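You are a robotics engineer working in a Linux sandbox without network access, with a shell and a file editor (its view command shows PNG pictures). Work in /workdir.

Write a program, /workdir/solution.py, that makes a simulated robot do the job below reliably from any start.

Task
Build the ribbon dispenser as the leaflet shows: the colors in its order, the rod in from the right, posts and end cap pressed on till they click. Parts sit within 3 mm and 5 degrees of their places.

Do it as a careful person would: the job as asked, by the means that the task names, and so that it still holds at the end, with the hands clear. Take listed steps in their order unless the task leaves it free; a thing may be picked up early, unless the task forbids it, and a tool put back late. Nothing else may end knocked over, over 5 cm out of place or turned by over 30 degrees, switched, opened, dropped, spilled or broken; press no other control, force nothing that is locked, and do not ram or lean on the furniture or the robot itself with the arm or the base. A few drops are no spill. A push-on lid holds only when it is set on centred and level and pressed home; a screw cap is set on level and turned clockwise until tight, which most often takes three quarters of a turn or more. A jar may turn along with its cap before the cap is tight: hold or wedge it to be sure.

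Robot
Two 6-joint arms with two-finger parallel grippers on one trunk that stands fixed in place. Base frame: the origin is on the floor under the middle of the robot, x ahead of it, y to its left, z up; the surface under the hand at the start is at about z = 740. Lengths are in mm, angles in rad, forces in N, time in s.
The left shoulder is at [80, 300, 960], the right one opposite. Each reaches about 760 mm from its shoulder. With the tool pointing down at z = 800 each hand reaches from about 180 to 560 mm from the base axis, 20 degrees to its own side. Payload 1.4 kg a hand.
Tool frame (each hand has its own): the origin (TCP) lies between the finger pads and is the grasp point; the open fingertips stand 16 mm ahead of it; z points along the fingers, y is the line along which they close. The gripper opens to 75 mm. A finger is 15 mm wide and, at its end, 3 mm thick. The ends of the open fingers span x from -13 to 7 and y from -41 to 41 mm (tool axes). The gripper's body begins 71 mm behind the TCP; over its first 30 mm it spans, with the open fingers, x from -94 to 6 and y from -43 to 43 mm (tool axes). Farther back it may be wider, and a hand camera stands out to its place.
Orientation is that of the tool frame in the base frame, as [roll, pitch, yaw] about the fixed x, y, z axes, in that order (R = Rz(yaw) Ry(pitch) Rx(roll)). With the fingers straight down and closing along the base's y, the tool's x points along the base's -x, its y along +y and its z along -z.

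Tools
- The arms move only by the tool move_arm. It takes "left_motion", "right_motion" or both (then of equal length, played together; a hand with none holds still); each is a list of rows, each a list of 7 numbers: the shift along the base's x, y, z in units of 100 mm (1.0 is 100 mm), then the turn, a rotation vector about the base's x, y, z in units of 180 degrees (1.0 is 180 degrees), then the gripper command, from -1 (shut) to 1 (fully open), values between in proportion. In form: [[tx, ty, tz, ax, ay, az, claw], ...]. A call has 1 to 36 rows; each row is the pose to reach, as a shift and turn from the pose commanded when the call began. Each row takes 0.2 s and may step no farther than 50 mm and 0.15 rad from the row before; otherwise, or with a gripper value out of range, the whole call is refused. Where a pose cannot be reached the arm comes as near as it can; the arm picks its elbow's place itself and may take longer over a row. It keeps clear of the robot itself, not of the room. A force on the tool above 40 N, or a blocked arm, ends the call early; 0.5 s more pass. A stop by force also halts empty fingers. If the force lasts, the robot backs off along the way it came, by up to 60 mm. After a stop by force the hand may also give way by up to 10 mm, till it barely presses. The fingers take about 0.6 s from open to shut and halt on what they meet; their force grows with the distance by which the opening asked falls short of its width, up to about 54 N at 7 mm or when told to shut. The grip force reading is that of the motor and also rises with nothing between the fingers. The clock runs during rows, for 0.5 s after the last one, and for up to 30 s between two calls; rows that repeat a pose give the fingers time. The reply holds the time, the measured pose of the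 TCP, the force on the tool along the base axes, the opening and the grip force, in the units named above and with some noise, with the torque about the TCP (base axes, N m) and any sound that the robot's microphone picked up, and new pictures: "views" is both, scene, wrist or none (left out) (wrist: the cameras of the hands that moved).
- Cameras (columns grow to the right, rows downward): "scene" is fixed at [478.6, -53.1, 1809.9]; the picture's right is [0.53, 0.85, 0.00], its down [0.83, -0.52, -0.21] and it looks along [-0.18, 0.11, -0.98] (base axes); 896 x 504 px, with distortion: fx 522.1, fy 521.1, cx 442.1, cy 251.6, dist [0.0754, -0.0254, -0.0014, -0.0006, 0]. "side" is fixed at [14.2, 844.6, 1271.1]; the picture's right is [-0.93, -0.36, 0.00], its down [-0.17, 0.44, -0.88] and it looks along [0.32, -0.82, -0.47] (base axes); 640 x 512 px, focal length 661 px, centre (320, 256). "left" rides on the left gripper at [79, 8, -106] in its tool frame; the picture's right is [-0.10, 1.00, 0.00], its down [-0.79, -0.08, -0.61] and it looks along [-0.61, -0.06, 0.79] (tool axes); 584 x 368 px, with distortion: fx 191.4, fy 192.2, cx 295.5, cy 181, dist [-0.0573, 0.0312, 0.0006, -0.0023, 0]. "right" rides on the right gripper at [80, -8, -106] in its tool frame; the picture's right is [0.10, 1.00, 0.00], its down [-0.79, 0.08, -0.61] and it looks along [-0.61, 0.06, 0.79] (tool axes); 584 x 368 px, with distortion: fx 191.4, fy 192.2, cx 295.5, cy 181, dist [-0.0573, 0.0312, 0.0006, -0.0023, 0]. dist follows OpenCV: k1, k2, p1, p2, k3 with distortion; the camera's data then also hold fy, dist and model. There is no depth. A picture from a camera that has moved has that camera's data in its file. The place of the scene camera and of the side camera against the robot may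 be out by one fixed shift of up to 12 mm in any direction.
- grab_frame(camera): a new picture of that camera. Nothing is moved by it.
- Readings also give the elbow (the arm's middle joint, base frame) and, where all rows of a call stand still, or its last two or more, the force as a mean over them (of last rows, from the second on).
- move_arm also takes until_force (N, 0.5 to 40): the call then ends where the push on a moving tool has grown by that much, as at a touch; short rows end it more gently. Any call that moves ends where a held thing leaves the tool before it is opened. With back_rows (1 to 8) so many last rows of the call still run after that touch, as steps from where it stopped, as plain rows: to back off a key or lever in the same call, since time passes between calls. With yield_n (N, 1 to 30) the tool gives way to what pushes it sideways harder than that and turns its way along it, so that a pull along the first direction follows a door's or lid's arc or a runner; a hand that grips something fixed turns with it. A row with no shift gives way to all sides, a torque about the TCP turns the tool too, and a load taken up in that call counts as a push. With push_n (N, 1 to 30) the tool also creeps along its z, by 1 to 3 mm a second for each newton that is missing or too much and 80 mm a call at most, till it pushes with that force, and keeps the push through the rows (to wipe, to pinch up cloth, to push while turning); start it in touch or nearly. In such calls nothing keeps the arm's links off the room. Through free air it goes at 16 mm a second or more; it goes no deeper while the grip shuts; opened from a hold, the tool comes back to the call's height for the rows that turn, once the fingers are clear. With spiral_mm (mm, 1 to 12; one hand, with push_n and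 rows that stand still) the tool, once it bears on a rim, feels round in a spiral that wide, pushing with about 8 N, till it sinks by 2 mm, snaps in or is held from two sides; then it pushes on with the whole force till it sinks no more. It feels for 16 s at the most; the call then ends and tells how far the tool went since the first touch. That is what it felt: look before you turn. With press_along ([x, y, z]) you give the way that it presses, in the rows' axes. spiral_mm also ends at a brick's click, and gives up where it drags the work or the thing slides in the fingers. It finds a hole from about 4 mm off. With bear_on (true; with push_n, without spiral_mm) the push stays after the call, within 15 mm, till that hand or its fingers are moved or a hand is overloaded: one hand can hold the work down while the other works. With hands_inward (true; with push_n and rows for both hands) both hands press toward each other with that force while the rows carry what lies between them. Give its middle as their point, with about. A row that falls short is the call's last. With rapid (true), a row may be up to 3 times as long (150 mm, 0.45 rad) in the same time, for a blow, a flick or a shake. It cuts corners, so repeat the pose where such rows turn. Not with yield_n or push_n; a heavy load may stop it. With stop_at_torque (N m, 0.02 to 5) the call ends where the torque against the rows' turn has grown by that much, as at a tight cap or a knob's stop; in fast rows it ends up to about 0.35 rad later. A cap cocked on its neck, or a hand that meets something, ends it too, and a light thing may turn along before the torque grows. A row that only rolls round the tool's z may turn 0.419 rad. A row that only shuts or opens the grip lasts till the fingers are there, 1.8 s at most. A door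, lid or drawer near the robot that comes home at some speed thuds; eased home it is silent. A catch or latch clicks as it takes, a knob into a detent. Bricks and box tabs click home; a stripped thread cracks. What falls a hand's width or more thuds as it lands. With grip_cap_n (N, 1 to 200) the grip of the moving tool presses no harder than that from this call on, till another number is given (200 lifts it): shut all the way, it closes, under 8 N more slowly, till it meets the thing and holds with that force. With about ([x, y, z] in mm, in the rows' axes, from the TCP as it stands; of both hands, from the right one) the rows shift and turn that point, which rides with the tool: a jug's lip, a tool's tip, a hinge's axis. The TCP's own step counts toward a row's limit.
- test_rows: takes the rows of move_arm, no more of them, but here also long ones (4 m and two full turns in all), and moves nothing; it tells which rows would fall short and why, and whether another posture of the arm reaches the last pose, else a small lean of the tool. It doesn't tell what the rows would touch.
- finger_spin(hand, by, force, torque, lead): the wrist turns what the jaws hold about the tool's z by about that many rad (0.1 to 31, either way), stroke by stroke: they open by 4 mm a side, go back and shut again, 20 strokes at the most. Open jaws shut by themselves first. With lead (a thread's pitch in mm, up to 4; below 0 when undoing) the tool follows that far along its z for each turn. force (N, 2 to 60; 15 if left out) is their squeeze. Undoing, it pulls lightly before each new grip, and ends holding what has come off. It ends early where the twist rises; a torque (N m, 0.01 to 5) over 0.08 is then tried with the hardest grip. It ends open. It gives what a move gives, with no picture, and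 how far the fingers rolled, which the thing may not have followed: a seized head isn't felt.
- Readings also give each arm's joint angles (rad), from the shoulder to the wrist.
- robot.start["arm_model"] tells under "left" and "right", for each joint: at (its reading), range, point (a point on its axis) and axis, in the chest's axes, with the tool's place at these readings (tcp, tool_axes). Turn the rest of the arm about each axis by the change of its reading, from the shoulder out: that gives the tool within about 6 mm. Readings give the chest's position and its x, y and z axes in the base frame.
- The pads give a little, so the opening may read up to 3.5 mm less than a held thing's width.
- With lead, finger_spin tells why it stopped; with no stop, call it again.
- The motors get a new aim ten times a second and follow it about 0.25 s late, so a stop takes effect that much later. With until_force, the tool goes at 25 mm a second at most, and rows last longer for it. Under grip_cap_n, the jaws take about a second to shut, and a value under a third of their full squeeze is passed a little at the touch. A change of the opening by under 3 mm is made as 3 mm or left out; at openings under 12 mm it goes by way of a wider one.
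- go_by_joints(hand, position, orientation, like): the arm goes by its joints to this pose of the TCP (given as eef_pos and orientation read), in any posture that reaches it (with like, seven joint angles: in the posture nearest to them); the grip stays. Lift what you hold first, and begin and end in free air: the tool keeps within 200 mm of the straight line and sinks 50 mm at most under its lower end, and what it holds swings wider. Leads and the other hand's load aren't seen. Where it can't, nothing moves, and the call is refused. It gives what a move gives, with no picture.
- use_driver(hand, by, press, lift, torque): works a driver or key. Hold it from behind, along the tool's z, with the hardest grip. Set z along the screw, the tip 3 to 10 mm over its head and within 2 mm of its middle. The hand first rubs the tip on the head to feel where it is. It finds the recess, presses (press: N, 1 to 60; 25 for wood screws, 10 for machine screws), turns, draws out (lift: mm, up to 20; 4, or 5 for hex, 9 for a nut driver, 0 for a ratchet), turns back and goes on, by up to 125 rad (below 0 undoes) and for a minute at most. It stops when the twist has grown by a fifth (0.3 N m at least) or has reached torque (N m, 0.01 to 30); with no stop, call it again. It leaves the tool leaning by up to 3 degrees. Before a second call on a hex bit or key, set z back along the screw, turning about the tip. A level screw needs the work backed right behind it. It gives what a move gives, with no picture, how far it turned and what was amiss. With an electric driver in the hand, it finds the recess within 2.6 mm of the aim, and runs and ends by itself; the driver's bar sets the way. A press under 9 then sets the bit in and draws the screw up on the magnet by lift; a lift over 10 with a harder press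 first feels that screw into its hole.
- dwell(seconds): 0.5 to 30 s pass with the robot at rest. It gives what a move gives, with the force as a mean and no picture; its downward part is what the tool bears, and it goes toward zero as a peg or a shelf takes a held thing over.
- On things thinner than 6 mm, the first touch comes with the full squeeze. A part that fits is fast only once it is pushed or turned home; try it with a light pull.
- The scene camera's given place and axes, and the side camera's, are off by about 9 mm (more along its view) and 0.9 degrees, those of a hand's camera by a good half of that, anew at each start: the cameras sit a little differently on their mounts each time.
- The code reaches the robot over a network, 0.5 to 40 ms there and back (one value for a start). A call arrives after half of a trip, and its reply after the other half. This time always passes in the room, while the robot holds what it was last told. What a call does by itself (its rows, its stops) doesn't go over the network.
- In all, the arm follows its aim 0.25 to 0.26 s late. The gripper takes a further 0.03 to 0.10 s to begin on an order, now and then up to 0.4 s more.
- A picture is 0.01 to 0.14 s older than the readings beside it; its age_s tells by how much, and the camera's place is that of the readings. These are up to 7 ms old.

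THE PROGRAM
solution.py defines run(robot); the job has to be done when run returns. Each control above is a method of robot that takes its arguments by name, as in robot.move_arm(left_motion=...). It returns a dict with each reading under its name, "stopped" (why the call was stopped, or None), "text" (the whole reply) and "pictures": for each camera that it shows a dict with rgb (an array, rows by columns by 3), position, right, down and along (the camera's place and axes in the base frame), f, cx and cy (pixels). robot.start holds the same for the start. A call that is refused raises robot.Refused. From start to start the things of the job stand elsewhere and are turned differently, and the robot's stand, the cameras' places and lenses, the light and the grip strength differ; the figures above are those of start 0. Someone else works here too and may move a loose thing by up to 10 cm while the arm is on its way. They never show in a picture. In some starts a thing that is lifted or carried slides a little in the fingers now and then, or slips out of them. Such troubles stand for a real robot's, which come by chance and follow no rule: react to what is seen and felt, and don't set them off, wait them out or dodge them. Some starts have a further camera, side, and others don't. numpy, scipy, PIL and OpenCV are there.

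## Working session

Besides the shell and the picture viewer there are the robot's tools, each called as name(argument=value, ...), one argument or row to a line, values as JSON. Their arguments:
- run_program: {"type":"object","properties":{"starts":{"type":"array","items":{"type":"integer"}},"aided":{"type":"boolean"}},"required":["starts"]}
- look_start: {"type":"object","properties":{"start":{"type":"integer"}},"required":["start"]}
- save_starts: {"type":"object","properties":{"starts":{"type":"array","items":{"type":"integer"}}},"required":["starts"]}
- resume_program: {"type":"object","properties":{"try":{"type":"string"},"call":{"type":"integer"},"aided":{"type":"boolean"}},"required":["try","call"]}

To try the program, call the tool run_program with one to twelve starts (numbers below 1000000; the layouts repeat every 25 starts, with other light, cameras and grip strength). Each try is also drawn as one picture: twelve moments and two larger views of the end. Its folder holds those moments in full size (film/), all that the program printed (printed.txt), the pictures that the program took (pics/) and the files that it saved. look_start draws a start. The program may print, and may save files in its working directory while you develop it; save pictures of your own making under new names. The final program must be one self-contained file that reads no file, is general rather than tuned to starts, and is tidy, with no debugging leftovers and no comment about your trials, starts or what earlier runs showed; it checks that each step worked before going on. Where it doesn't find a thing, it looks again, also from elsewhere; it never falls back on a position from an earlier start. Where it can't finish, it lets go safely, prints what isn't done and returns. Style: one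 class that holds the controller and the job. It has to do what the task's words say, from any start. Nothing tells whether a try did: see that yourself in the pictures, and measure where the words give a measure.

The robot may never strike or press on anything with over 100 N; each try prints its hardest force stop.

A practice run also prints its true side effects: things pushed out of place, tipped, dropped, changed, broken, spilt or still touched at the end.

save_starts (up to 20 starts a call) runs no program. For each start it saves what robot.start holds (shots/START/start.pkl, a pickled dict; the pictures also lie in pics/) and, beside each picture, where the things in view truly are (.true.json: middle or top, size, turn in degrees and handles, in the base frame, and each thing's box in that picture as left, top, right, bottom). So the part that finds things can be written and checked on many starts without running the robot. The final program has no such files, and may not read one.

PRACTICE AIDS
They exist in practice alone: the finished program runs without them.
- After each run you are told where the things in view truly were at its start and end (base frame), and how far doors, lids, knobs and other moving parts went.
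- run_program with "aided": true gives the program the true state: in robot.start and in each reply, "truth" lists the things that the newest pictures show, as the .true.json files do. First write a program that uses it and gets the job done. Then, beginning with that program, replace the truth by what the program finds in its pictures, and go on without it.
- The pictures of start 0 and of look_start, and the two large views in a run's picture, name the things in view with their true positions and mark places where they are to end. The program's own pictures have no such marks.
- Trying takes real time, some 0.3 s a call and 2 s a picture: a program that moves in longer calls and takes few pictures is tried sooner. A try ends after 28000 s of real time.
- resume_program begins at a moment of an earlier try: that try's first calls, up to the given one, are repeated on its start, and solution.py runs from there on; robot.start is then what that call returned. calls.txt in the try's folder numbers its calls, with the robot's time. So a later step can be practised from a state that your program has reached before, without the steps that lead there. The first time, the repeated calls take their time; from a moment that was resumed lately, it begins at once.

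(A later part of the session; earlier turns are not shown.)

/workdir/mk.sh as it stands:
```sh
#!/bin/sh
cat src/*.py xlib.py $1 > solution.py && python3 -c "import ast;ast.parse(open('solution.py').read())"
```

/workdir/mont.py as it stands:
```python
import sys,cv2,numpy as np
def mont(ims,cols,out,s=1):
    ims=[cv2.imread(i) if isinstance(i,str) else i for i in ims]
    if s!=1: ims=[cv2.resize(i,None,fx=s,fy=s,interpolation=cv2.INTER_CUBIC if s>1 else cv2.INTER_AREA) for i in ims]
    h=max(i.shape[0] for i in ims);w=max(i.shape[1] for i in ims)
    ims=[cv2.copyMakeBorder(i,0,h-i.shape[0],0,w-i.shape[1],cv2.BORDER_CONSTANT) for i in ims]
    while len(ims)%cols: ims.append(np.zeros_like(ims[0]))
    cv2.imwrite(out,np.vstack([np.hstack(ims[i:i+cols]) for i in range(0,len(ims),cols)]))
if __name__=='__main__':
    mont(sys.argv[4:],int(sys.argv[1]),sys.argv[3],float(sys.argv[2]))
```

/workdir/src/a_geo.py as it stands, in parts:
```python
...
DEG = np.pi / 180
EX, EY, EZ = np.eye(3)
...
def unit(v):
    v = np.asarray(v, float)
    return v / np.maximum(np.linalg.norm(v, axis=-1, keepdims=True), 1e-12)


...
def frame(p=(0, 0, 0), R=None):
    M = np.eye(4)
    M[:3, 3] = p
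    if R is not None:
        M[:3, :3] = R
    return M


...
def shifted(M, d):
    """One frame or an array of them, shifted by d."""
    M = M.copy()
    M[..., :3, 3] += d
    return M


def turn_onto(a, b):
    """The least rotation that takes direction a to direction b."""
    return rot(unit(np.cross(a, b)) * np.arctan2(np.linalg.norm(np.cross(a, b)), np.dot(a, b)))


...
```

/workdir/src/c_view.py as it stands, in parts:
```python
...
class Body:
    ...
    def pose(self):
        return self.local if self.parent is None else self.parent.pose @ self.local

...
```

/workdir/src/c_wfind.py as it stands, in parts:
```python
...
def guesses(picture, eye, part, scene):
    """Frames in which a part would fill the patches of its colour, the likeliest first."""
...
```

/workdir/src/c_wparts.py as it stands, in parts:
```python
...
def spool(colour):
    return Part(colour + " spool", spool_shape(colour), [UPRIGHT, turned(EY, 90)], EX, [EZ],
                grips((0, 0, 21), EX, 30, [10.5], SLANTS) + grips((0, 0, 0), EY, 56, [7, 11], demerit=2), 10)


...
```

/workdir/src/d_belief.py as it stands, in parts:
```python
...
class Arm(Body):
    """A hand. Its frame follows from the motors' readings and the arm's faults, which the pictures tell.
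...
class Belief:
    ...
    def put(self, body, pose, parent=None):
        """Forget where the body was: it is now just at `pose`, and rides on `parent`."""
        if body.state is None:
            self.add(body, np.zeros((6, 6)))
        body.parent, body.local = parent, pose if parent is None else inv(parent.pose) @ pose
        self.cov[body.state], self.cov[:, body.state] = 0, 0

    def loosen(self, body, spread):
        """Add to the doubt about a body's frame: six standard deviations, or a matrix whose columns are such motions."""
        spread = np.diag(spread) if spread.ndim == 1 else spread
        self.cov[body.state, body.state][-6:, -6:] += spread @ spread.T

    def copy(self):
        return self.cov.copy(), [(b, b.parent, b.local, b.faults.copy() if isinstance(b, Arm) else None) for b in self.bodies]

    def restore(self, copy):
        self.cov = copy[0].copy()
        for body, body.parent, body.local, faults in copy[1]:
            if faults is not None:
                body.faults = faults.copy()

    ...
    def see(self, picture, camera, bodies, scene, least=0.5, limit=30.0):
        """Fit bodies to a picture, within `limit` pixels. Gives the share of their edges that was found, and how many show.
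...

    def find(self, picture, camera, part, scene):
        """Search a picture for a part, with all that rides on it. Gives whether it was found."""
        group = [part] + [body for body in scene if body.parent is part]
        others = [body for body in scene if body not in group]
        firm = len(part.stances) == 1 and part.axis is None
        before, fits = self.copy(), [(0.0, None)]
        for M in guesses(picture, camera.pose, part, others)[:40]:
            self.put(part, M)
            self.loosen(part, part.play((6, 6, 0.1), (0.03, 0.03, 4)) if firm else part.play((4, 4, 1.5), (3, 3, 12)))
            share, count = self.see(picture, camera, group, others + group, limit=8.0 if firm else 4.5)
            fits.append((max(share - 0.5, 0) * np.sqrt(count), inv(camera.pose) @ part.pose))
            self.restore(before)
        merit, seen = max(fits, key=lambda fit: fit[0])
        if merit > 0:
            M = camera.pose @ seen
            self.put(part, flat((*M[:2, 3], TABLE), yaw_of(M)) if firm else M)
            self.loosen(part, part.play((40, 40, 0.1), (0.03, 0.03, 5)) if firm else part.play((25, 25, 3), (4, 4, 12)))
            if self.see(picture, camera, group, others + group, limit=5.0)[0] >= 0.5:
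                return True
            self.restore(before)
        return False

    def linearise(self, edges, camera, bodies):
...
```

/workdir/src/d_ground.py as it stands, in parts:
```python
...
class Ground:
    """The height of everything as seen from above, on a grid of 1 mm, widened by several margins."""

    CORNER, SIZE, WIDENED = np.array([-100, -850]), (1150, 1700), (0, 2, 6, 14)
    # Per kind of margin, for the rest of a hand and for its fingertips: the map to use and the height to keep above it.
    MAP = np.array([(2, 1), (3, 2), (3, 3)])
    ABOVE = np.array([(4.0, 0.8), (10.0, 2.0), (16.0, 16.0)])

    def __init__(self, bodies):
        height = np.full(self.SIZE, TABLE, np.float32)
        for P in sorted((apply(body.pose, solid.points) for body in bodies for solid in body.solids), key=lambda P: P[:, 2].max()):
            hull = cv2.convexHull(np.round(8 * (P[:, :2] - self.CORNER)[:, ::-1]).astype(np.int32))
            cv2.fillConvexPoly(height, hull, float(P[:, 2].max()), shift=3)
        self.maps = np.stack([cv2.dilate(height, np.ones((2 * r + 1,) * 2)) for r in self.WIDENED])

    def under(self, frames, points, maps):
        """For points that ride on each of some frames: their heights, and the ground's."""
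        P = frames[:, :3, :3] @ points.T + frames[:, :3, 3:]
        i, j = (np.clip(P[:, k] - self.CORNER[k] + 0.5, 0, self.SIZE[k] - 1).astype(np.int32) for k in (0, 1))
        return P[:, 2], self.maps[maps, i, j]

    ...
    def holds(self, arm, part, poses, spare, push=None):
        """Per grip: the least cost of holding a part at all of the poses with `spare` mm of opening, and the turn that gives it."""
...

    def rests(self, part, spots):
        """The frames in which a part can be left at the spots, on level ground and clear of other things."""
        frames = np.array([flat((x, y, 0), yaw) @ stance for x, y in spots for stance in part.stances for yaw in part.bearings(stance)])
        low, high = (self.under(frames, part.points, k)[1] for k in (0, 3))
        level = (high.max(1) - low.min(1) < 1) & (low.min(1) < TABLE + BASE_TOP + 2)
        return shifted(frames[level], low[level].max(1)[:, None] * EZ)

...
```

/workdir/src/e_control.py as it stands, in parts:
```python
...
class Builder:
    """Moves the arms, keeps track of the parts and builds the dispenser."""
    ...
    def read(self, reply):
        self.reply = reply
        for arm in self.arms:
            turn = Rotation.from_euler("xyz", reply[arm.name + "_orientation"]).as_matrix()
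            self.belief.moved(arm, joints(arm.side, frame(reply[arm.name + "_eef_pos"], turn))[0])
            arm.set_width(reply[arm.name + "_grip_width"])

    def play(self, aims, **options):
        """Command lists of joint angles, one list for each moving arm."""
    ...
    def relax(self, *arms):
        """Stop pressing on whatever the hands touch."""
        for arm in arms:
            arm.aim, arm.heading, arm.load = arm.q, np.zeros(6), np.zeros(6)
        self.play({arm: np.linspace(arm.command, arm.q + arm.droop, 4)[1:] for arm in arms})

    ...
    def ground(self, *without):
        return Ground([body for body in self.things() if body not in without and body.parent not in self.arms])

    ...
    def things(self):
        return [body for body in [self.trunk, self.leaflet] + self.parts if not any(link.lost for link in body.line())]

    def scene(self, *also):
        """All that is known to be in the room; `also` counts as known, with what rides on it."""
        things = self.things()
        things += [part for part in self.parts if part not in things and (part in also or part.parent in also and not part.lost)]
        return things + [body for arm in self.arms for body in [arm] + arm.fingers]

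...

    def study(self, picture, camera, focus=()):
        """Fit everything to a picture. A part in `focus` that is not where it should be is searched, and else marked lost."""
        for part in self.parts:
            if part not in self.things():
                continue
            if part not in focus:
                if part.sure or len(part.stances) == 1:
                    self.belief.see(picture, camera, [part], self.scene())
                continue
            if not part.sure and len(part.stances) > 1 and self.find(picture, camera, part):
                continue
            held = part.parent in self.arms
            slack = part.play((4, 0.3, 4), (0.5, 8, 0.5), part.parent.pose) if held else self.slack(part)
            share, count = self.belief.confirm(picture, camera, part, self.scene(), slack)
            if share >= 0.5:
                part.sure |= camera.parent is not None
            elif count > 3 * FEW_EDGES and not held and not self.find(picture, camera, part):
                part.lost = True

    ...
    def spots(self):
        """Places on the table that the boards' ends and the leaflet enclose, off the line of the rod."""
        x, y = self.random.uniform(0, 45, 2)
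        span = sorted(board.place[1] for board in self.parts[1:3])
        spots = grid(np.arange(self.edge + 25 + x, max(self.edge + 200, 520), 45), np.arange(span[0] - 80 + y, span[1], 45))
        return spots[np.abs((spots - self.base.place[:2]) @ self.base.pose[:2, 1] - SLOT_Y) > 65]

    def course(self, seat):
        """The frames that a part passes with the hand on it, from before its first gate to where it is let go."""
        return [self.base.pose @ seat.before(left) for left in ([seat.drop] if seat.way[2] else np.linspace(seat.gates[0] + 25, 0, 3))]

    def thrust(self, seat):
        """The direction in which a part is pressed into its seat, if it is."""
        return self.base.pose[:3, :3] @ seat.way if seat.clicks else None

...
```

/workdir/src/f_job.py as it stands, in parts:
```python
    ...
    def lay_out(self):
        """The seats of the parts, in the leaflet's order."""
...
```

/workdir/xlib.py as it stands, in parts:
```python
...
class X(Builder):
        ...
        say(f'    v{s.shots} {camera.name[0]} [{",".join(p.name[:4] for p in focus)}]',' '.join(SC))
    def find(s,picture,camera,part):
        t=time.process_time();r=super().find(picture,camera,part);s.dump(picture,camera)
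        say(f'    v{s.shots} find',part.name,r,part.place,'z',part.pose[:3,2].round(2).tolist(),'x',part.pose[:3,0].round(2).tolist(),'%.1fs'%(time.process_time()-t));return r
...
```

```bash
cd /workdir && cut -c1-200 runs/015_start23/log.txt | head -24; cat > off.py <<'E'
"""offline: load a state pickle with the current code"""
import sys,types,pickle,os,glob,time
code=''.join(open(f).read() for f in sorted(glob.glob('/workdir/src/*.py')))
m=types.ModuleType('<run_path>');exec(compile(code,'all.py','exec'),m.__dict__);sys.modules['<run_path>']=m
open('/workdir/all.py','w').write(code)
globals().update({k:v for k,v in m.__dict__.items() if not k.startswith('__')})
np.set_printoptions(precision=2,suppress=True,linewidth=170)
def nm(o):
    return '<%d %d %d|yaw %d lean %d side %d>'%(*o[:3,3],np.arctan2(-o[0,1],o[1,1])/DEG,np.arctan2(-o[2,0],-o[2,2])/DEG,np.arcsin(np.clip(o[2,1],-1,1))/DEG)
def load(path):
    x=Builder.__new__(Builder);d,n=pickle.load(open(path,'rb'));x.__dict__.update(d)
    for p in x.parts:
        f={'base':base,'divider':divider,'rod':rod,'end cap':cap,'post':post,'bar':bar}.get(p.name) or (p.name.endswith(' spool') and (lambda:spool(p.name.split()[0])))
        if f: p.__dict__.update({k:v for k,v in vars(f()).items() if k not in('parent','local','state','lost','sure')})
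    for a in x.arms: a.__dict__.update({k:v for k,v in vars(Arm(a.name,a.side)).items() if k not in vars(a)})
    old=[s.part for s in x.seats];x.lay_out()
    for s,p in zip(x.seats,old): s.part=p
    return x
E
ls runs/015_start23/*.pkl; cat > t16.py <<'E'
from off import *
import glob
x=load(sorted(glob.glob('runs/015_start23/state*.pkl'))[-1])
for p,seat in zip(x.posts,x.seats[-3:-1]):
    print(p.place,p.pose[:3,2],p.sure)
    g=x.ground(p)
    for arm in x.arms:
        c,t=g.holds(arm,p,[p.pose],16);print(arm.name,'take',c[:36])
        c,t=g.holds(arm,p,x.course(seat),9,x.thrust(seat));print(arm.name,'fit',c[:36])
    print(len(x.spots()),len(g.rests(p,x.spots())))
E
python3 t16.py
```

```text
resumed /workdir/runs/014_start23/state0194.pkl
194 289s prepare post post
  vantage -> (2.6 <242 -162 805|yaw -119 lean 42 side 0>) 0.1s
  vantage -> (1.9 <253 -178 809|yaw 29 lean 0 side 0>) 0.0s
194 289s park left
    v62 find post True [ 241.6 -245.3  753.5] z [-0.98, 0.2, 0.01] x [-0.01, 0.0, -1.0] 0.7s
    v62 r [post] base10 spoo8 rod 9 bar9 rod7 end 8
HALT no hand can bring the post to its place
197 297s prepare post post
HALT no hand can bring the post to its place
197 297s prepare post post
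HALT no hand can bring the post to its place
197 297s prepare post post
HALT no hand can bring the post to its place
197 297s prepare post post
HALT no hand can bring the post to its place
197 297s prepare post post
HALT no hand can bring the post to its place
                    ~~~~~~~~~~^^
  File "solution.py", line 1793, in assemble
    self.attempt(self.prepare, post, peg)
    ~~~~~~~~~~~~^^^^^^^^^^^^^^^^^^^^^^^^^
  File "solution.py", line 1875, in attempt
    return super().attempt(step,*a)
runs/015_start23/state0194.pkl
[ 240.26 -190.07  756.  ] [ 0.95 -0.32  0.08] False
left take [inf inf inf inf inf inf inf inf inf inf inf inf inf inf inf inf inf inf inf inf inf inf inf inf inf inf inf inf inf inf inf inf inf inf inf inf]
left fit [ 2.42  4.44  7.21 10.38 13.52   inf   inf   inf   inf   inf   inf   inf   inf   inf   inf   inf   inf   inf   inf   inf   inf   inf   inf   inf   inf   inf   inf   inf
   inf   inf 10.53  7.31  4.5   2.42  1.3   1.67]
right take [inf inf inf inf inf inf inf inf inf inf inf inf inf inf inf inf inf inf inf inf inf inf inf inf inf inf inf inf inf inf inf inf inf inf inf inf]
right fit [ 2.84  4.75  7.46 10.6  13.77   inf   inf   inf   inf   inf   inf   inf   inf   inf   inf   inf   inf   inf   inf   inf   inf   inf   inf   inf   inf   inf   inf   inf
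   inf   inf 10.46  7.31  4.54  2.51  1.56  2.26]
70 405
[ 240.23 -245.89  747.9 ] [-0.96  0.26  0.  ] False
left take [inf inf inf inf inf inf inf inf inf inf inf inf inf inf inf inf inf inf inf inf inf inf inf inf inf inf inf inf inf inf inf inf inf inf inf inf]
left fit [ 2.52  4.55  7.31 10.47 13.66   inf   inf   inf   inf   inf   inf   inf   inf   inf   inf   inf   inf   inf   inf   inf   inf   inf   inf   inf   inf   inf   inf   inf
   inf   inf 10.46  7.29  4.5   2.45  1.38  1.43]
right take [inf inf inf inf inf inf inf inf inf inf inf inf inf inf inf inf inf inf inf inf inf inf inf inf inf inf inf inf inf inf inf inf inf inf inf inf]
right fit [ 2.41  4.46  7.24 10.39 13.54   inf   inf   inf   inf   inf   inf   inf   inf   inf   inf   inf   inf   inf   inf   inf   inf   inf   inf   inf   inf   inf   inf   inf
   inf   inf 10.51  7.31  4.49  2.41  1.32  1.35]
76 383
```

```bash
cd /workdir && python3 - <<'E'
s=open('src/d_ground.py').read()
s=s.replace("""        self.maps = np.stack([cv2.dilate(height, np.ones((2 * r + 1,) * 2)) for r in self.WIDENED])
""","""        self.maps = np.stack([cv2.dilate(height, np.ones((2 * r + 1,) * 2)) for r in self.WIDENED] + [cv2.erode(height, np.ones((5, 5)))])
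""")
s=s.replace("widened by several margins.","widened by several margins and, last, narrowed.")
s=s.replace("""    def rests(""","""    def landing(self, part, way):
        \"\"\"The frame in which a part, about as it is, first touches the ground as it comes along a direction.\"\"\"
        M = part.pose
        for stance in part.stances:
            up = M[:3, :3].T @ EZ
            ups = part.turns[:, :3, :3] @ stance[2, :3]
            if part.axis is not None:
                ups = np.array([(u @ part.axis) * part.axis + np.linalg.norm(np.cross(u, part.axis)) * unit(up - (up @ part.axis) * part.axis)
                                for u in ups])
            if np.max(ups @ up) > np.cos(9 * DEG):
                M = frame(M[:3, 3], turn_onto(M[:3, :3] @ ups[np.argmax(ups @ up)], EZ) @ M[:3, :3])
        frames = np.array([shifted(M, t * way) for t in np.arange(-25, 40, 0.25)])
        own, ground = self.under(frames, part.points, -1)
        return frames[np.argmax((own - ground).min(1) < 0.2)]

    def rests(""")
open('src/d_ground.py','w').write(s)

s=open('src/d_belief.py').read()
s=s.replace('''    def find(self, picture, camera, part, scene):
        """Search a picture for a part, with all that rides on it. Gives whether it was found."""''','''    def find(self, picture, camera, part, scene, allowed):
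        """Search the `allowed` places in a picture for a part, with all that rides on it. Gives the share of it that was found."""''')
s=s.replace("for M in guesses(picture, camera.pose, part, others)[:40]:","for M in [M for M in guesses(picture, camera.pose, part, others) if allowed(M[:3, 3])][:40]:")
s=s.replace("""            if self.see(picture, camera, group, others + group, limit=5.0)[0] >= 0.5:
                return True
            self.restore(before)
        return False
""","""            if (share := self.see(picture, camera, group, others + group, limit=5.0)[0]) >= 0.5:
                return share
            self.restore(before)
        return 0.0
""")
open('src/d_belief.py','w').write(s)

s=open('src/e_control.py').read()
old=s[s.index("    def find(self"):s.index("    def study(")]
new='''    def find(self, picture, camera, part, within=np.inf):
        """Search a picture for a part, `within` so many mm of where it was. Gives whether it was found."""
        was, twins = part.place, [body.place for body in self.things() if body.name == part.name and body is not part]

        def allowed(place):
            return np.linalg.norm((place - was)[:2]) < within and all(np.linalg.norm((place - twin)[:2]) > 12 for twin in twins)

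        share = self.belief.find(picture, camera, part, self.scene(part), allowed)
        if not share:
            return False
        part.lost, part.sure = False, camera.parent is not None and np.linalg.norm(part.place - camera.place) < 330
        if part not in self.parts[:3]:
            afloat = self.belief.copy()
            self.belief.put(part, self.ground(part).landing(part, unit(part.place - camera.place)))
            self.belief.loosen(part, part.play((8, 8, 0.4), (1, 1, 6)))
            if self.belief.see(picture, camera, [part], self.scene(), limit=4.0)[0] < max(share - 0.15, 0.5):
                self.belief.restore(afloat)
        return True

'''
s=s.replace(old,new)
s=s.replace("len(part.stances) > 1 and self.find(picture, camera, part):","len(part.stances) > 1 and self.find(picture, camera, part, 30):")
open('src/e_control.py','w').write(s)
s=open('xlib.py').read()
s=s.replace("def find(s,picture,camera,part):\n        t=time.process_time();r=super().find(picture,camera,part)","def find(s,picture,camera,part,*a):\n        t=time.process_time();r=super().find(picture,camera,part,*a)")
open('xlib.py','w').write(s)
E
./mk.sh
```

```text
(no output)
```

resume_program(
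  try="014_start23",
  call=194,
  aided=true,
)

```text
start 23: the program ran to its end; ended at 631 s after 173 calls; force stops 0; side effects: none; picture: runs/016_start23/film.png
truly, at the start (base frame, mm): dispenser base middle [401.0, 89.0, 758.0], turned -100.0 degrees; white divider middle [235.0, 471.0, 779.0], turned -79.0 degrees; white divider middle [243.0, 426.0, 779.0], turned -79.0 degrees; white divider middle [252.0, 380.0, 779.0], turned -79.0 degrees; white divider middle [261.0, 335.0, 779.0], turned -79.0 degrees; white divider middle [269.0, 290.0, 779.0], turned -79.0 degrees; pink ribbon spool middle [372.0, 371.0, 776.0], turned 11.0 degrees; green ribbon spool middle [384.0, 308.0, 776.0], turned 11.0 degrees; yellow ribbon spool middle [348.0, 496.0, 776.0], turned 11.0 degrees; purple ribbon spool middle [360.0, 433.0, 776.0], turned 11.0 degrees; spool rod middle [434.0, -232.0, 764.0], turned -156.0 degrees; dark guide bar middle [374.0, -257.0, 760.0], turned -66.0 degrees; rod end cap middle [334.0, -356.0, 759.0], turned 24.0 degrees; brass guide post middle [241.0, -189.0, 756.0], turned -20.0 degrees; brass guide post middle [240.0, -244.0, 756.0], turned 167.0 degrees; rod board middle [369.0, -259.0, 752.0], turned -66.0 degrees
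truly, at the end (base frame, mm): dispenser base middle [391.0, 38.0, 758.0], turned -91.0 degrees; white divider middle [409.0, -45.0, 785.0], turned -91.0 degrees; white divider middle [410.0, -4.0, 785.0], turned -91.0 degrees; white divider middle [411.0, 38.0, 785.0], turned -91.0 degrees; white divider middle [411.0, 80.0, 785.0], turned -91.0 degrees; white divider middle [412.0, 121.0, 785.0], turned -91.0 degrees; pink ribbon spool middle [412.0, 98.0, 794.0], turned -1.0 degrees; green ribbon spool middle [411.0, 59.0, 794.0], turned -1.0 degrees; yellow ribbon spool middle [412.0, 18.0, 794.0], turned 179.0 degrees; purple ribbon spool middle [411.0, -26.0, 794.0], turned -1.0 degrees; spool rod middle [410.0, 38.0, 794.0], turned -1.0 degrees; dark guide bar middle [374.0, -259.0, 760.0], turned -67.0 degrees; rod end cap middle [412.0, 139.0, 794.0], turned -1.0 degrees; brass guide post middle [268.0, 82.0, 755.0], turned -89.0 degrees; brass guide post middle [235.0, 31.0, 755.0], turned -46.0 degrees; rod board middle [368.0, -262.0, 752.0], turned -67.0 degrees
py", line 1583, in plan
    raise Halt(f"no hand can bring the {part.name} to its place")
<run_path>.Halt: no hand can bring the end cap to its place
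```

```bash
cd /workdir && cut -c1-220 runs/016_start23/log.txt | grep -v '^    v[0-9]* [lr] ' | head -230
```

```text
resumed /workdir/runs/014_start23/state0194.pkl
194 289s prepare post post
  vantage -> (2.6 <242 -162 805|yaw -119 lean 42 side 0>) 0.1s
  vantage -> (1.9 <253 -178 809|yaw 29 lean 0 side 0>) 0.0s
194 289s park left
    v62 find post True [ 242.4 -189.4  756.1] z [0.91, -0.43, 0.0] x [-0.0, -0.0, -1.0] 0.5s
  plan -> (right <-9 0 -1|yaw 0 lean 69 side 0> 16 <264 76 756|yaw 90 lean 50 side 0> <264 84 755|yaw 0 lean -180 side 0>) 3.2s
197 297s take right post <-9 0 -1|yaw 0 lean 69 side 0> 16
    shut 14.9 51.1
        truth brass guide post [242, -189, 771] -118.0 90
202 309s set_down right <264 76 756|yaw 90 lean 50 side 0> <264 84 755|yaw 0 lean -180 side 0>
        truth brass guide post [265, 83, 770] -89.0 20
        truth spool board [306, 391, 750] -79.0 0
        truth brass guide post [268, 87, 757] -89.0 20
        truth brass guide post [268, 82, 755] -89.0 0
    v65 find post True [265.8  82.1 755.4] z [0.0, -0.0, 1.0] x [1.0, 0.01, -0.0] 0.4s
  plan -> (left <0 2 2|yaw -105 lean 19 side 0> 16 <341 122 783|yaw 0 lean 20 side 0> None) 0.1s
208 319s prepare post post
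  vantage -> (3.0 <241 -218 797|yaw -119 lean 42 side 0>) 0.1s
  vantage -> (2.1 <254 -237 801|yaw 14 lean 0 side 0>) 0.1s
    v66 find post True [ 240.2 -244.5  756.2] z [-0.97, 0.23, -0.0] x [0.0, 0.0, -1.0] 0.5s
  plan -> (right <-10 0 -4|yaw 180 lean -90 side 0> 16 <295 -321 766|yaw 59 lean 0 side 0> <293 -326 756|yaw -120 lean 90 side 0>) 4.7s
210 325s take right post <-10 0 -4|yaw 180 lean -90 side 0> 16
    shut 14.9 51.5
        truth brass guide post [240, -244, 771] 68.0 90
215 337s set_down right <295 -321 766|yaw 59 lean 0 side 0> <293 -326 756|yaw -120 lean 90 side 0>
        truth brass guide post [293, -325, 772] 153.0 90
        truth brass guide post [292, -326, 756] 152.0 90
        truth brass guide post [290, -324, 756] 146.0 88
    v69 find post True [ 289.6 -324.4  756.4] z [-0.49, -0.87, -0.0] x [0.0, 0.0, -1.0] 0.6s
  plan -> (right <-8 0 0|yaw 0 lean 59 side 0> 16 <232 21 756|yaw 105 lean 50 side 0> <230 29 755|yaw 0 lean -180 side 0>) 3.5s
221 345s take right post <-8 0 0|yaw 0 lean 59 side 0> 16
        truth brass guide post [288, -323, 756] 148.0 90
    shut 14.6 51.5
        truth brass guide post [288, -323, 830] 148.0 90
227 364s set_down right <232 21 756|yaw 105 lean 50 side 0> <230 29 755|yaw 0 lean -180 side 0>
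        truth brass guide post [276, -40, 773] -74.0 25
        truth brass guide post [233, 30, 772] -46.0 9
        truth brass guide post [234, 33, 756] -46.0 8
        truth brass guide post [235, 31, 755] -46.0 0
    v72 find post True [232.5  31.  755.5] z [0.0, -0.0, 1.0] x [0.96, 0.28, -0.0] 0.4s
  plan -> (right <0 -1 2|yaw 75 lean 10 side 0> 16 <343 -46 783|yaw 134 lean 10 side 0> None) 0.1s
234 379s fit rod
234 379s prepare rod rod
  plan -> (right <102 0 8|yaw 0 lean -20 side 0> 22 <412 -62 803|yaw -90 lean -20 side -14> None) 0.0s
234 379s take right rod <102 0 8|yaw 0 lean -20 side 0> 22 16
    shut 20.4 51.1
        truth spool rod [433, -232, 777] -159.0 90
        truth spool rod [409, -180, 789] 178.0 90
        truth spool rod [407, -177, 790] -180.0 90
243 398s insert right rod <412 -62 803|yaw -90 lean -20 side -14>
      off 216.4 [ 0.   0.2 -3.4] F [ 0.1  0.3 -0.4]
        truth spool rod [408, -168, 792] -180.0 90
  vantage -> (3.7 <281 -66 849|yaw 0 lean 29 side 0>) 0.3s
        truth spool rod [409, -158, 794] 179.0 90
      off 195.9 [ 0.  -0.1 -3.2] F [ 1.2 -0.2 -2.2]
        truth spool rod [407, -155, 796] 178.0 89
      off 194.0 [ 0.  -2.  -1.1] F [-0.4 -0.6 -0.5]
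        truth spool rod [410, -156, 797] 178.0 90
        truth purple ribbon spool [411, -25, 795] -9.0 93
        truth spool rod [409, -147, 795] 178.0 89
      off 184.9 [ 0.   0.8 -1.4] F [ 0.   0.2 -0.7]
        truth spool rod [410, -104, 795] 178.0 89
      off 142.4 [ 0.   0.6 -1.8] F [ 0.1  0.3 -1.5]
        truth spool rod [409, -61, 795] 178.0 90
      off 99.2 [ 0.  -1.  -0.9] F [ 0.8  0.5 -1. ]
        truth spool rod [410, -20, 796] 179.0 90
      off 58.4 [ 0.  -0.6 -0.6] F [-1.2 -1.2 -0.1]
        truth spool rod [410, 21, 795] 180.0 90
      off 16.9 [ 0.  -0.5 -1.9] F [-0.8 -0.8 -0.9]
        truth spool rod [410, 39, 794] 180.0 90
        truth spool rod [410, 37, 794] 179.0 90
    misfit rod [ 0.  -0.2  0. ] [ 0.  -0.  -0.1] doubt [1.5 0.3 0.2 0.  0.1 0.1]
262 427s fit end cap
262 427s prepare end cap end cap
  plan -> (right <-5 0 8|yaw -180 lean -30 side 0> 22 <333 72 783|yaw 59 lean 50 side 0> <337 79 777|yaw 0 lean 90 side 0>) 5.6s
262 427s take right end cap <-5 0 8|yaw -180 lean -30 side 0> 22
262 427s park left
    shut 29.3 50.6
HALT the fingers did not close on the end cap
HALT the fingers did not close on the end cap
269 451s fit end cap
269 451s prepare end cap end cap
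  vantage -> (5.0 <289 -237 788|yaw -75 lean 42 side 0>) 0.1s
  vantage -> (1.8 <320 -371 793|yaw 59 lean 0 side 0>) 0.0s
    v81 find end cap True [ 334.5 -356.6  759.3] z [-0.0, 0.0, 1.0] x [0.41, -0.91, 0.0] 0.3s
  plan -> (right <-5 0 8|yaw -180 lean -30 side 0> 22 <330 55 783|yaw 30 lean 50 side 0> <337 59 777|yaw 0 lean 90 side 0>) 4.8s
271 455s take right end cap <-5 0 8|yaw -180 lean -30 side 0> 22
    shut 29.3 51.2
HALT the fingers did not close on the end cap
HALT the fingers did not close on the end cap
277 470s fit end cap
277 470s prepare end cap end cap
  vantage -> (5.0 <289 -237 788|yaw -75 lean 42 side 0>) 0.1s
  vantage -> (1.8 <320 -371 793|yaw 59 lean 0 side 0>) 0.0s
    v83 find end cap True [ 334.5 -356.4  759.3] z [0.0, -0.0, 1.0] x [0.42, -0.91, -0.0] 0.3s
  plan -> (right <-5 0 8|yaw -180 lean -30 side 0> 22 <280 -187 765|yaw 90 lean 50 side 0> <280 -179 759|yaw 0 lean 90 side 0>) 3.1s
279 473s take right end cap <-5 0 8|yaw -180 lean -30 side 0> 22
    shut 20.9 50.9
        truth rod end cap [335, -356, 781] 17.0 90
284 485s set_down right <280 -187 765|yaw 90 lean 50 side 0> <280 -179 759|yaw 0 lean 90 side 0>
        truth rod end cap [281, -176, 777] 88.0 10
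        truth rod end cap [280, -179, 761] 88.0 10
        truth rod end cap [280, -182, 759] 88.0 0
    v86 find end cap True [ 280.  -168.8  756.6] z [-0.03, -0.01, 1.0] x [-1.0, 0.02, -0.03] 0.4s
  plan -> (right <-6 0 10|yaw -180 lean -30 side 0> 22 <273 22 758|yaw 90 lean 50 side 0> <273 31 751|yaw 0 lean 90 side 0>) 3.4s
290 494s take right end cap <-6 0 10|yaw -180 lean -30 side 0> 22
        truth dark guide bar [373, -259, 761] -67.0 0
        truth rod board [368, -262, 752] -67.0 0
    shut 20.9 51.0
        truth rod end cap [277, -183, 785] 88.0 0
299 512s set_down right <273 22 758|yaw 90 lean 50 side 0> <273 31 751|yaw 0 lean 90 side 0>
        truth rod end cap [275, 33, 770] 179.0 86
        truth rod end cap [274, 33, 752] 180.0 86
    v90 find end cap True [273.9  32.1 751.2] z [-0.01, -0.0, 1.0] x [-0.01, 1.0, 0.0] 0.3s
  plan -> (left <-5 0 8|yaw -180 lean -30 side 0> 22 <412 142 803|yaw 89 lean -29 side 0> None) 4.3s
305 524s take left end cap <-5 0 8|yaw -180 lean -30 side 0> 22 16
305 524s park right
    shut 20.8 50.7
        truth rod end cap [274, 35, 768] 179.0 91
        truth rod end cap [403, 160, 859] -12.0 87
        truth dispenser leaflet [673, 103, 873] -93.0 0
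        truth rod end cap [412, 177, 795] -1.0 89
        truth rod end cap [413, 179, 794] -1.0 89
315 557s take right rod <104 0 6|yaw 0 lean -40 side 0> 22.0 13
    shut 20.4 51.3
       [('r', [412.0, -64.6, 800.3], [0.0, -0.6, -0.8], [-0.08, 0.01, 0.01])]
320 567s insert left end cap <412 142 803|yaw 89 lean -29 side 0>
      off 42.2 [ 0.   0.1 -1.6] F [-0.1 -0.4 -0.3]
        truth rod end cap [413, 160, 795] 0.0 90
      off 23.5 [ 0.   1.  -0.8] F [ 0.8  0.1 -1.4]
        truth rod end cap [413, 157, 796] -1.0 90
      off 20.5 [ 0.   0.6 -0.5] F [ 1.3  0.2 -0.2]
        truth rod end cap [412, 147, 796] -1.0 90
      off 10.1 [ 0.  -0.1  0.2] F [ 0.1  1.1 -1. ]
        truth spool rod [412, 39, 795] 179.0 90
        truth rod end cap [413, 141, 796] 0.0 90
325 573s press left end cap
       [('l', [412.6, 143.3, 801.2], [0.3, 5.1, -0.9], [0.06, 0.02, 0.0]), ('r', [411.6, -64.8, 800.3], [-0.4, -6.1, 2.7], [-0.02, 0.02, 0.03])]
        truth spool rod [412, 37, 794] 179.0 90
        truth rod end cap [413, 139, 795] 0.0 89
       [('l', [412.6, 142.3, 801.4], [0.3, 9.0, -0.9], [0.03, 0.0, -0.04]), ('r', [411.5, -64.3, 800.9], [1.3, -9.5, 2.8], [-0.06, 0.01, 0.05])]
       [('l', [412.1, 141.2, 801.8], [0.5, 13.4, -1.2], [0.14, -0.02, 0.03]), ('r', [411.4, -63.9, 801.3], [-0.2, -12.1, 0.0], [-0.12, -0.02, 0.04])]
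   ! 329 heard: snap
       [('l', [412.1, 139.3, 802.2], [0.7, 16.1, 0.0], [0.12, -0.02, -0.08]), ('r', [411.6, -63.1, 801.7], [-0.2, -16.5, 2.0], [-0.1, 0.05, 0.12])]
       [('l', [411.9, 138.3, 803.3], [-0.3, 18.6, -0.5], [0.23, -0.01, -0.02]), ('r', [411.2, -62.1, 802.2], [-0.7, -18.2, -0.2], [-0.18, 0.0, 0.12])]
       [('l', [411.7, 137.3, 802.9], [0.9, 23.4, 0.2], [0.19, 0.01, -0.09]), ('r', [411.3, -61.4, 802.6], [-0.2, -23.9, -0.3], [-0.16, -0.02, 0.11])]
       [('l', [411.8, 136.4, 803.2], [0.4, 25.4, -0.2], [0.23, -0.07, -0.05]), ('r', [411.3, -60.6, 802.8], [-0.5, -25.7, 0.6], [-0.25, 0.01, 0.09])]
       [('l', [411.5, 135.4, 803.7], [0.0, 29.5, -0.2], [0.31, -0.02, 0.03]), ('r', [411.6, -59.5, 803.4], [-1.0, -28.9, 0.5], [-0.26, -0.03, 0.1])]
       [('l', [411.9, 141.6, 801.1], [-0.2, 2.5, 0.6], [-0.03, 0.03, -0.02]), ('r', [411.4, -64.3, 799.8], [-0.1, -3.0, 2.4], [-0.01, 0.0, 0.01])]
    misfit end cap [-1.5 -0.5 -0. ] [ 0.  -0.  -0.1] doubt [0.4 0.3 0.4 0.  0.5 0.5]
HALT the end cap does not sit right
340 593s fit end cap
340 593s prepare end cap end cap
  plan -> (left <-9 0 7|yaw -180 lean -49 side 0> 22 <412 145 802|yaw 89 lean -49 side 0> None) 0.1s
340 593s take left end cap <-9 0 7|yaw -180 lean -49 side 0> 22 9
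    shut 21.0 51.4
344 599s take right rod <102 2 8|yaw 0 lean -20 side -14> 22.0 13
    shut 20.5 51.4
       [('r', [414.5, -60.4, 802.2], [0.9, -1.8, 1.6], [-0.02, -0.02, 0.01])]
349 607s insert left end cap <412 145 802|yaw 89 lean -49 side 0>
      off 2.2 [ 0.  -0.1 -0.8] F [-1.5  1.7  1.3]
350 608s press left end cap
       [('l', [411.8, 148.0, 801.5], [-0.8, 6.0, -0.1], [0.09, -0.03, -0.17]), ('r', [414.9, -59.7, 802.4], [2.0, -6.1, 3.2], [-0.06, 0.02, 0.03])]
       [('l', [411.1, 147.5, 801.9], [-0.4, 8.5, -0.1], [0.1, 0.01, -0.11]), ('r', [415.4, -58.4, 802.2], [1.2, -8.4, 3.1], [-0.1, 0.01, 0.09])]
       [('l', [411.1, 146.8, 802.1], [-0.5, 10.3, -0.8], [0.13, -0.02, -0.01]), ('r', [415.1, -57.3, 803.0], [0.4, -11.7, 1.5], [-0.17, 0.04, 0.06])]
       [('l', [411.3, 145.9, 802.4], [0.6, 16.2, -0.4], [0.16, 0.03, -0.05]), ('r', [415.3, -56.4, 803.1], [-0.2, -15.7, 1.6], [-0.16, 0.0, 0.08])]
       [('l', [410.8, 145.3, 802.9], [-0.2, 19.3, -0.2], [0.2, 0.02, -0.06]), ('r', [415.1, -55.4, 803.8], [-0.2, -20.8, 0.7], [-0.19, 0.01, 0.07])]
       [('l', [410.4, 144.3, 803.4], [0.1, 22.0, 0.0], [0.23, -0.05, 0.01]), ('r', [415.5, -54.1, 804.0], [0.5, -23.1, 1.5], [-0.27, 0.0, 0.13])]
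       [('l', [410.7, 142.9, 803.6], [-1.2, 24.6, -0.5], [0.21, -0.03, 0.02]), ('r', [415.4, -52.9, 804.4], [0.9, -25.5, 2.4], [-0.31, 0.0, 0.19])]
       [('l', [410.6, 142.0, 804.4], [0.9, 28.6, -0.5], [0.3, -0.02, -0.01]), ('r', [415.3, -51.8, 804.8], [0.2, -28.8, 0.6], [-0.38, 0.01, 0.16])]
       [('l', [411.7, 146.2, 802.2], [0.3, 2.0, -0.2], [-0.06, 0.02, -0.02]), ('r', [414.2, -58.8, 801.7], [0.7, -1.8, 3.0], [-0.02, -0.02, -0.01])]
    misfit end cap [-2.9 -0.5 -0.1] [ 0.  -0.  -0.1] doubt [0.4 0.3 0.4 0.  0.5 0.5]
HALT the end cap does not sit right
365 629s fit end cap
365 629s prepare end cap end cap
  plan -> (left <-7 0 6|yaw -180 lean -49 side 0> 22 <412 144 801|yaw 89 lean -49 side 0> None) 0.1s
365 629s take left end cap <-7 0 6|yaw -180 lean -49 side 0> 22 9
    v99 find end cap True [388.7  88.1 799. ] z [0.0, 0.0, 1.0] x [0.97, -0.25, -0.0] 0.8s
HALT the end cap lies otherwise than was thought
367 631s fit end cap
367 631s prepare end cap end cap
HALT no hand can bring the end cap to its place
HALT no hand can bring the end cap to its place

           ~~~~~~~~~~~~~~~^^^^^^^^^
  File "solution.py", line 1804, in attempt
    raise trouble
  File "solution.py", line 1801, in attempt
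    return step(*arguments)
  File "solution.py", line 1908, in g
    try: r=f(s,*a,**k)
           ~^^^^^^^^^^
  File "solution.py", line 1753, in fit
    arm, hold, width, planned = self.prepare(part, seat)
                                ~~~~~~~~~~~~^^^^^^^^^^^^
  File "solution.py", line 1908, in g
    try: r=f(s,*a,**k)
           ~^^^^^^^^^^
  File "solution.py", line 1590, in prepare
    arm, hold, width, end, rest = self.plan(part, seat)
                                  ~~~~~~~~~^^^^^^^^^^^^
  File "solution.py", line 1908, in g
    try: r=f(s,*a,**k)
           ~^^^^^^^^^^
  File "solution.py", line 1583, in plan
    raise Halt(f"no hand can bring the {part.name} to its place")
<run_path>.Halt: no hand can bring the end cap to its place

    misfit divider [-0.2  0.1 -0.6] [-0.  -0.4 -0.1] doubt [0.1 0.1 0.1 0.1 0.2 0.1]
    misfit divider [ 0.  -0.1 -0.3] [-0.1  0.2 -0.1] doubt [0.1 0.1 0.1 0.1 0.1 0.1]
    misfit divider [ 0.1  0.2 -0.2] [-0.1 -0.1  0.1] doubt [0.1 0.1 0.1 0.1 0.1 0.1]
    misfit divider [ 0.2 -0.2 -0.3] [-0.  -0.2 -0.2] doubt [0.1 0.1 0.1 0.1 0.1 0.1]
    misfit divider [ 0.5 -0.2 -0.3] [-0.3  0.1 -0.2] doubt [0.1 0.1 0.1 0.2 0.1 0.1]
    misfit pink spool [ 2.3 -0.5 -0.2] [ 0.  -0.  -0.3] doubt [0.1 0.1 0.1 0.  0.1 0.1]
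    misfit green spool [ 0.1  0.1 -0.6] [-0.  -0.2 -0.2] doubt [0.1 0.1 0.1 0.  0.2 0.1]
    misfit yellow spool [-1.   1.  -0.2] [ 0.  -0.  -0.5] doubt [0.1 0.1 0.1 0.  0.2 0.2]
    misfit purple spool [ 1.4  1.  -0.2] [ 0.   0.1 -0.2] doubt [0.1 0.1 0.1 0.  0.2 0.2]
    misfit rod [ 0. -0.  0.] [0. 0. 0.] doubt [1.5 0.4 0.2 0.  0.1 0.2]
END 10 99 pictures, cpu 54.857625586
```

```bash
cd /workdir
python3 - <<'E'
import json,glob
d=json.load(open(sorted(glob.glob('shots/23/**/*scene*.true.json',recursive=True))[0]))
for t in d['things'][9:]: print({k:v for k,v in t.items() if k!='box'})
E
ls -la runs/016_start23/*.pkl | head -3; ls runs/016_start23/pics | tail -3; du -sh runs; df -h . | tail -1; rm -f tmp/a.png; python3 mont.py 2 0.7 tmp/a.png runs/016_start23/v0{86,95,96,99}.jpg
```

```text
{'name': 'purple ribbon spool', 'centre': [360.0, 433.0, 776.0], 'size': [56.0, 56.0, 30.0], 'yaw': 11.0, 'tilt': 90, 'foot_top_z': [747.0, 805.0]}
{'name': 'spool rod', 'centre': [434.0, -232.0, 764.0], 'size': [22.0, 22.0, 210.0], 'yaw': -156.0, 'tilt': 90, 'foot_top_z': [751.0, 777.0]}
{'name': 'dark guide bar', 'centre': [374.0, -257.0, 760.0], 'size': [196.0, 18.0, 9.0], 'yaw': -66.0, 'tilt': 0, 'foot_top_z': [756.0, 765.0]}
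{'name': 'rod end cap', 'centre': [334.0, -356.0, 759.0], 'size': [22.0, 22.0, 22.0], 'yaw': 24.0, 'tilt': 90, 'foot_top_z': [748.0, 770.0]}
{'name': 'brass guide post', 'centre': [241.0, -189.0, 756.0], 'size': [16.0, 16.0, 30.0], 'yaw': -20.0, 'tilt': 90, 'foot_top_z': [748.0, 764.0]}
{'name': 'brass guide post', 'centre': [240.0, -244.0, 756.0], 'size': [16.0, 16.0, 30.0], 'yaw': 167.0, 'tilt': 90, 'foot_top_z': [748.0, 764.0]}
{'name': 'rod board', 'centre': [369.0, -259.0, 752.0], 'size': [260.0, 220.0, 25.0], 'yaw': -66.0, 'tilt': 0, 'foot_top_z': [740.0, 765.0]}
-rw-r--r-- 1 agent agent 2239517 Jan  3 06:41 runs/016_start23/state0194.pkl
-rw-r--r-- 1 agent agent 2239506 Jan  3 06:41 runs/016_start23/state0208.pkl
-rw-r--r-- 1 agent agent 2239511 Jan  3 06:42 runs/016_start23/state0234.pkl
412_left.png
414_left.json
414_left.png
668M	runs
/dev/vda        252G  2.3G   79G   3% /
```

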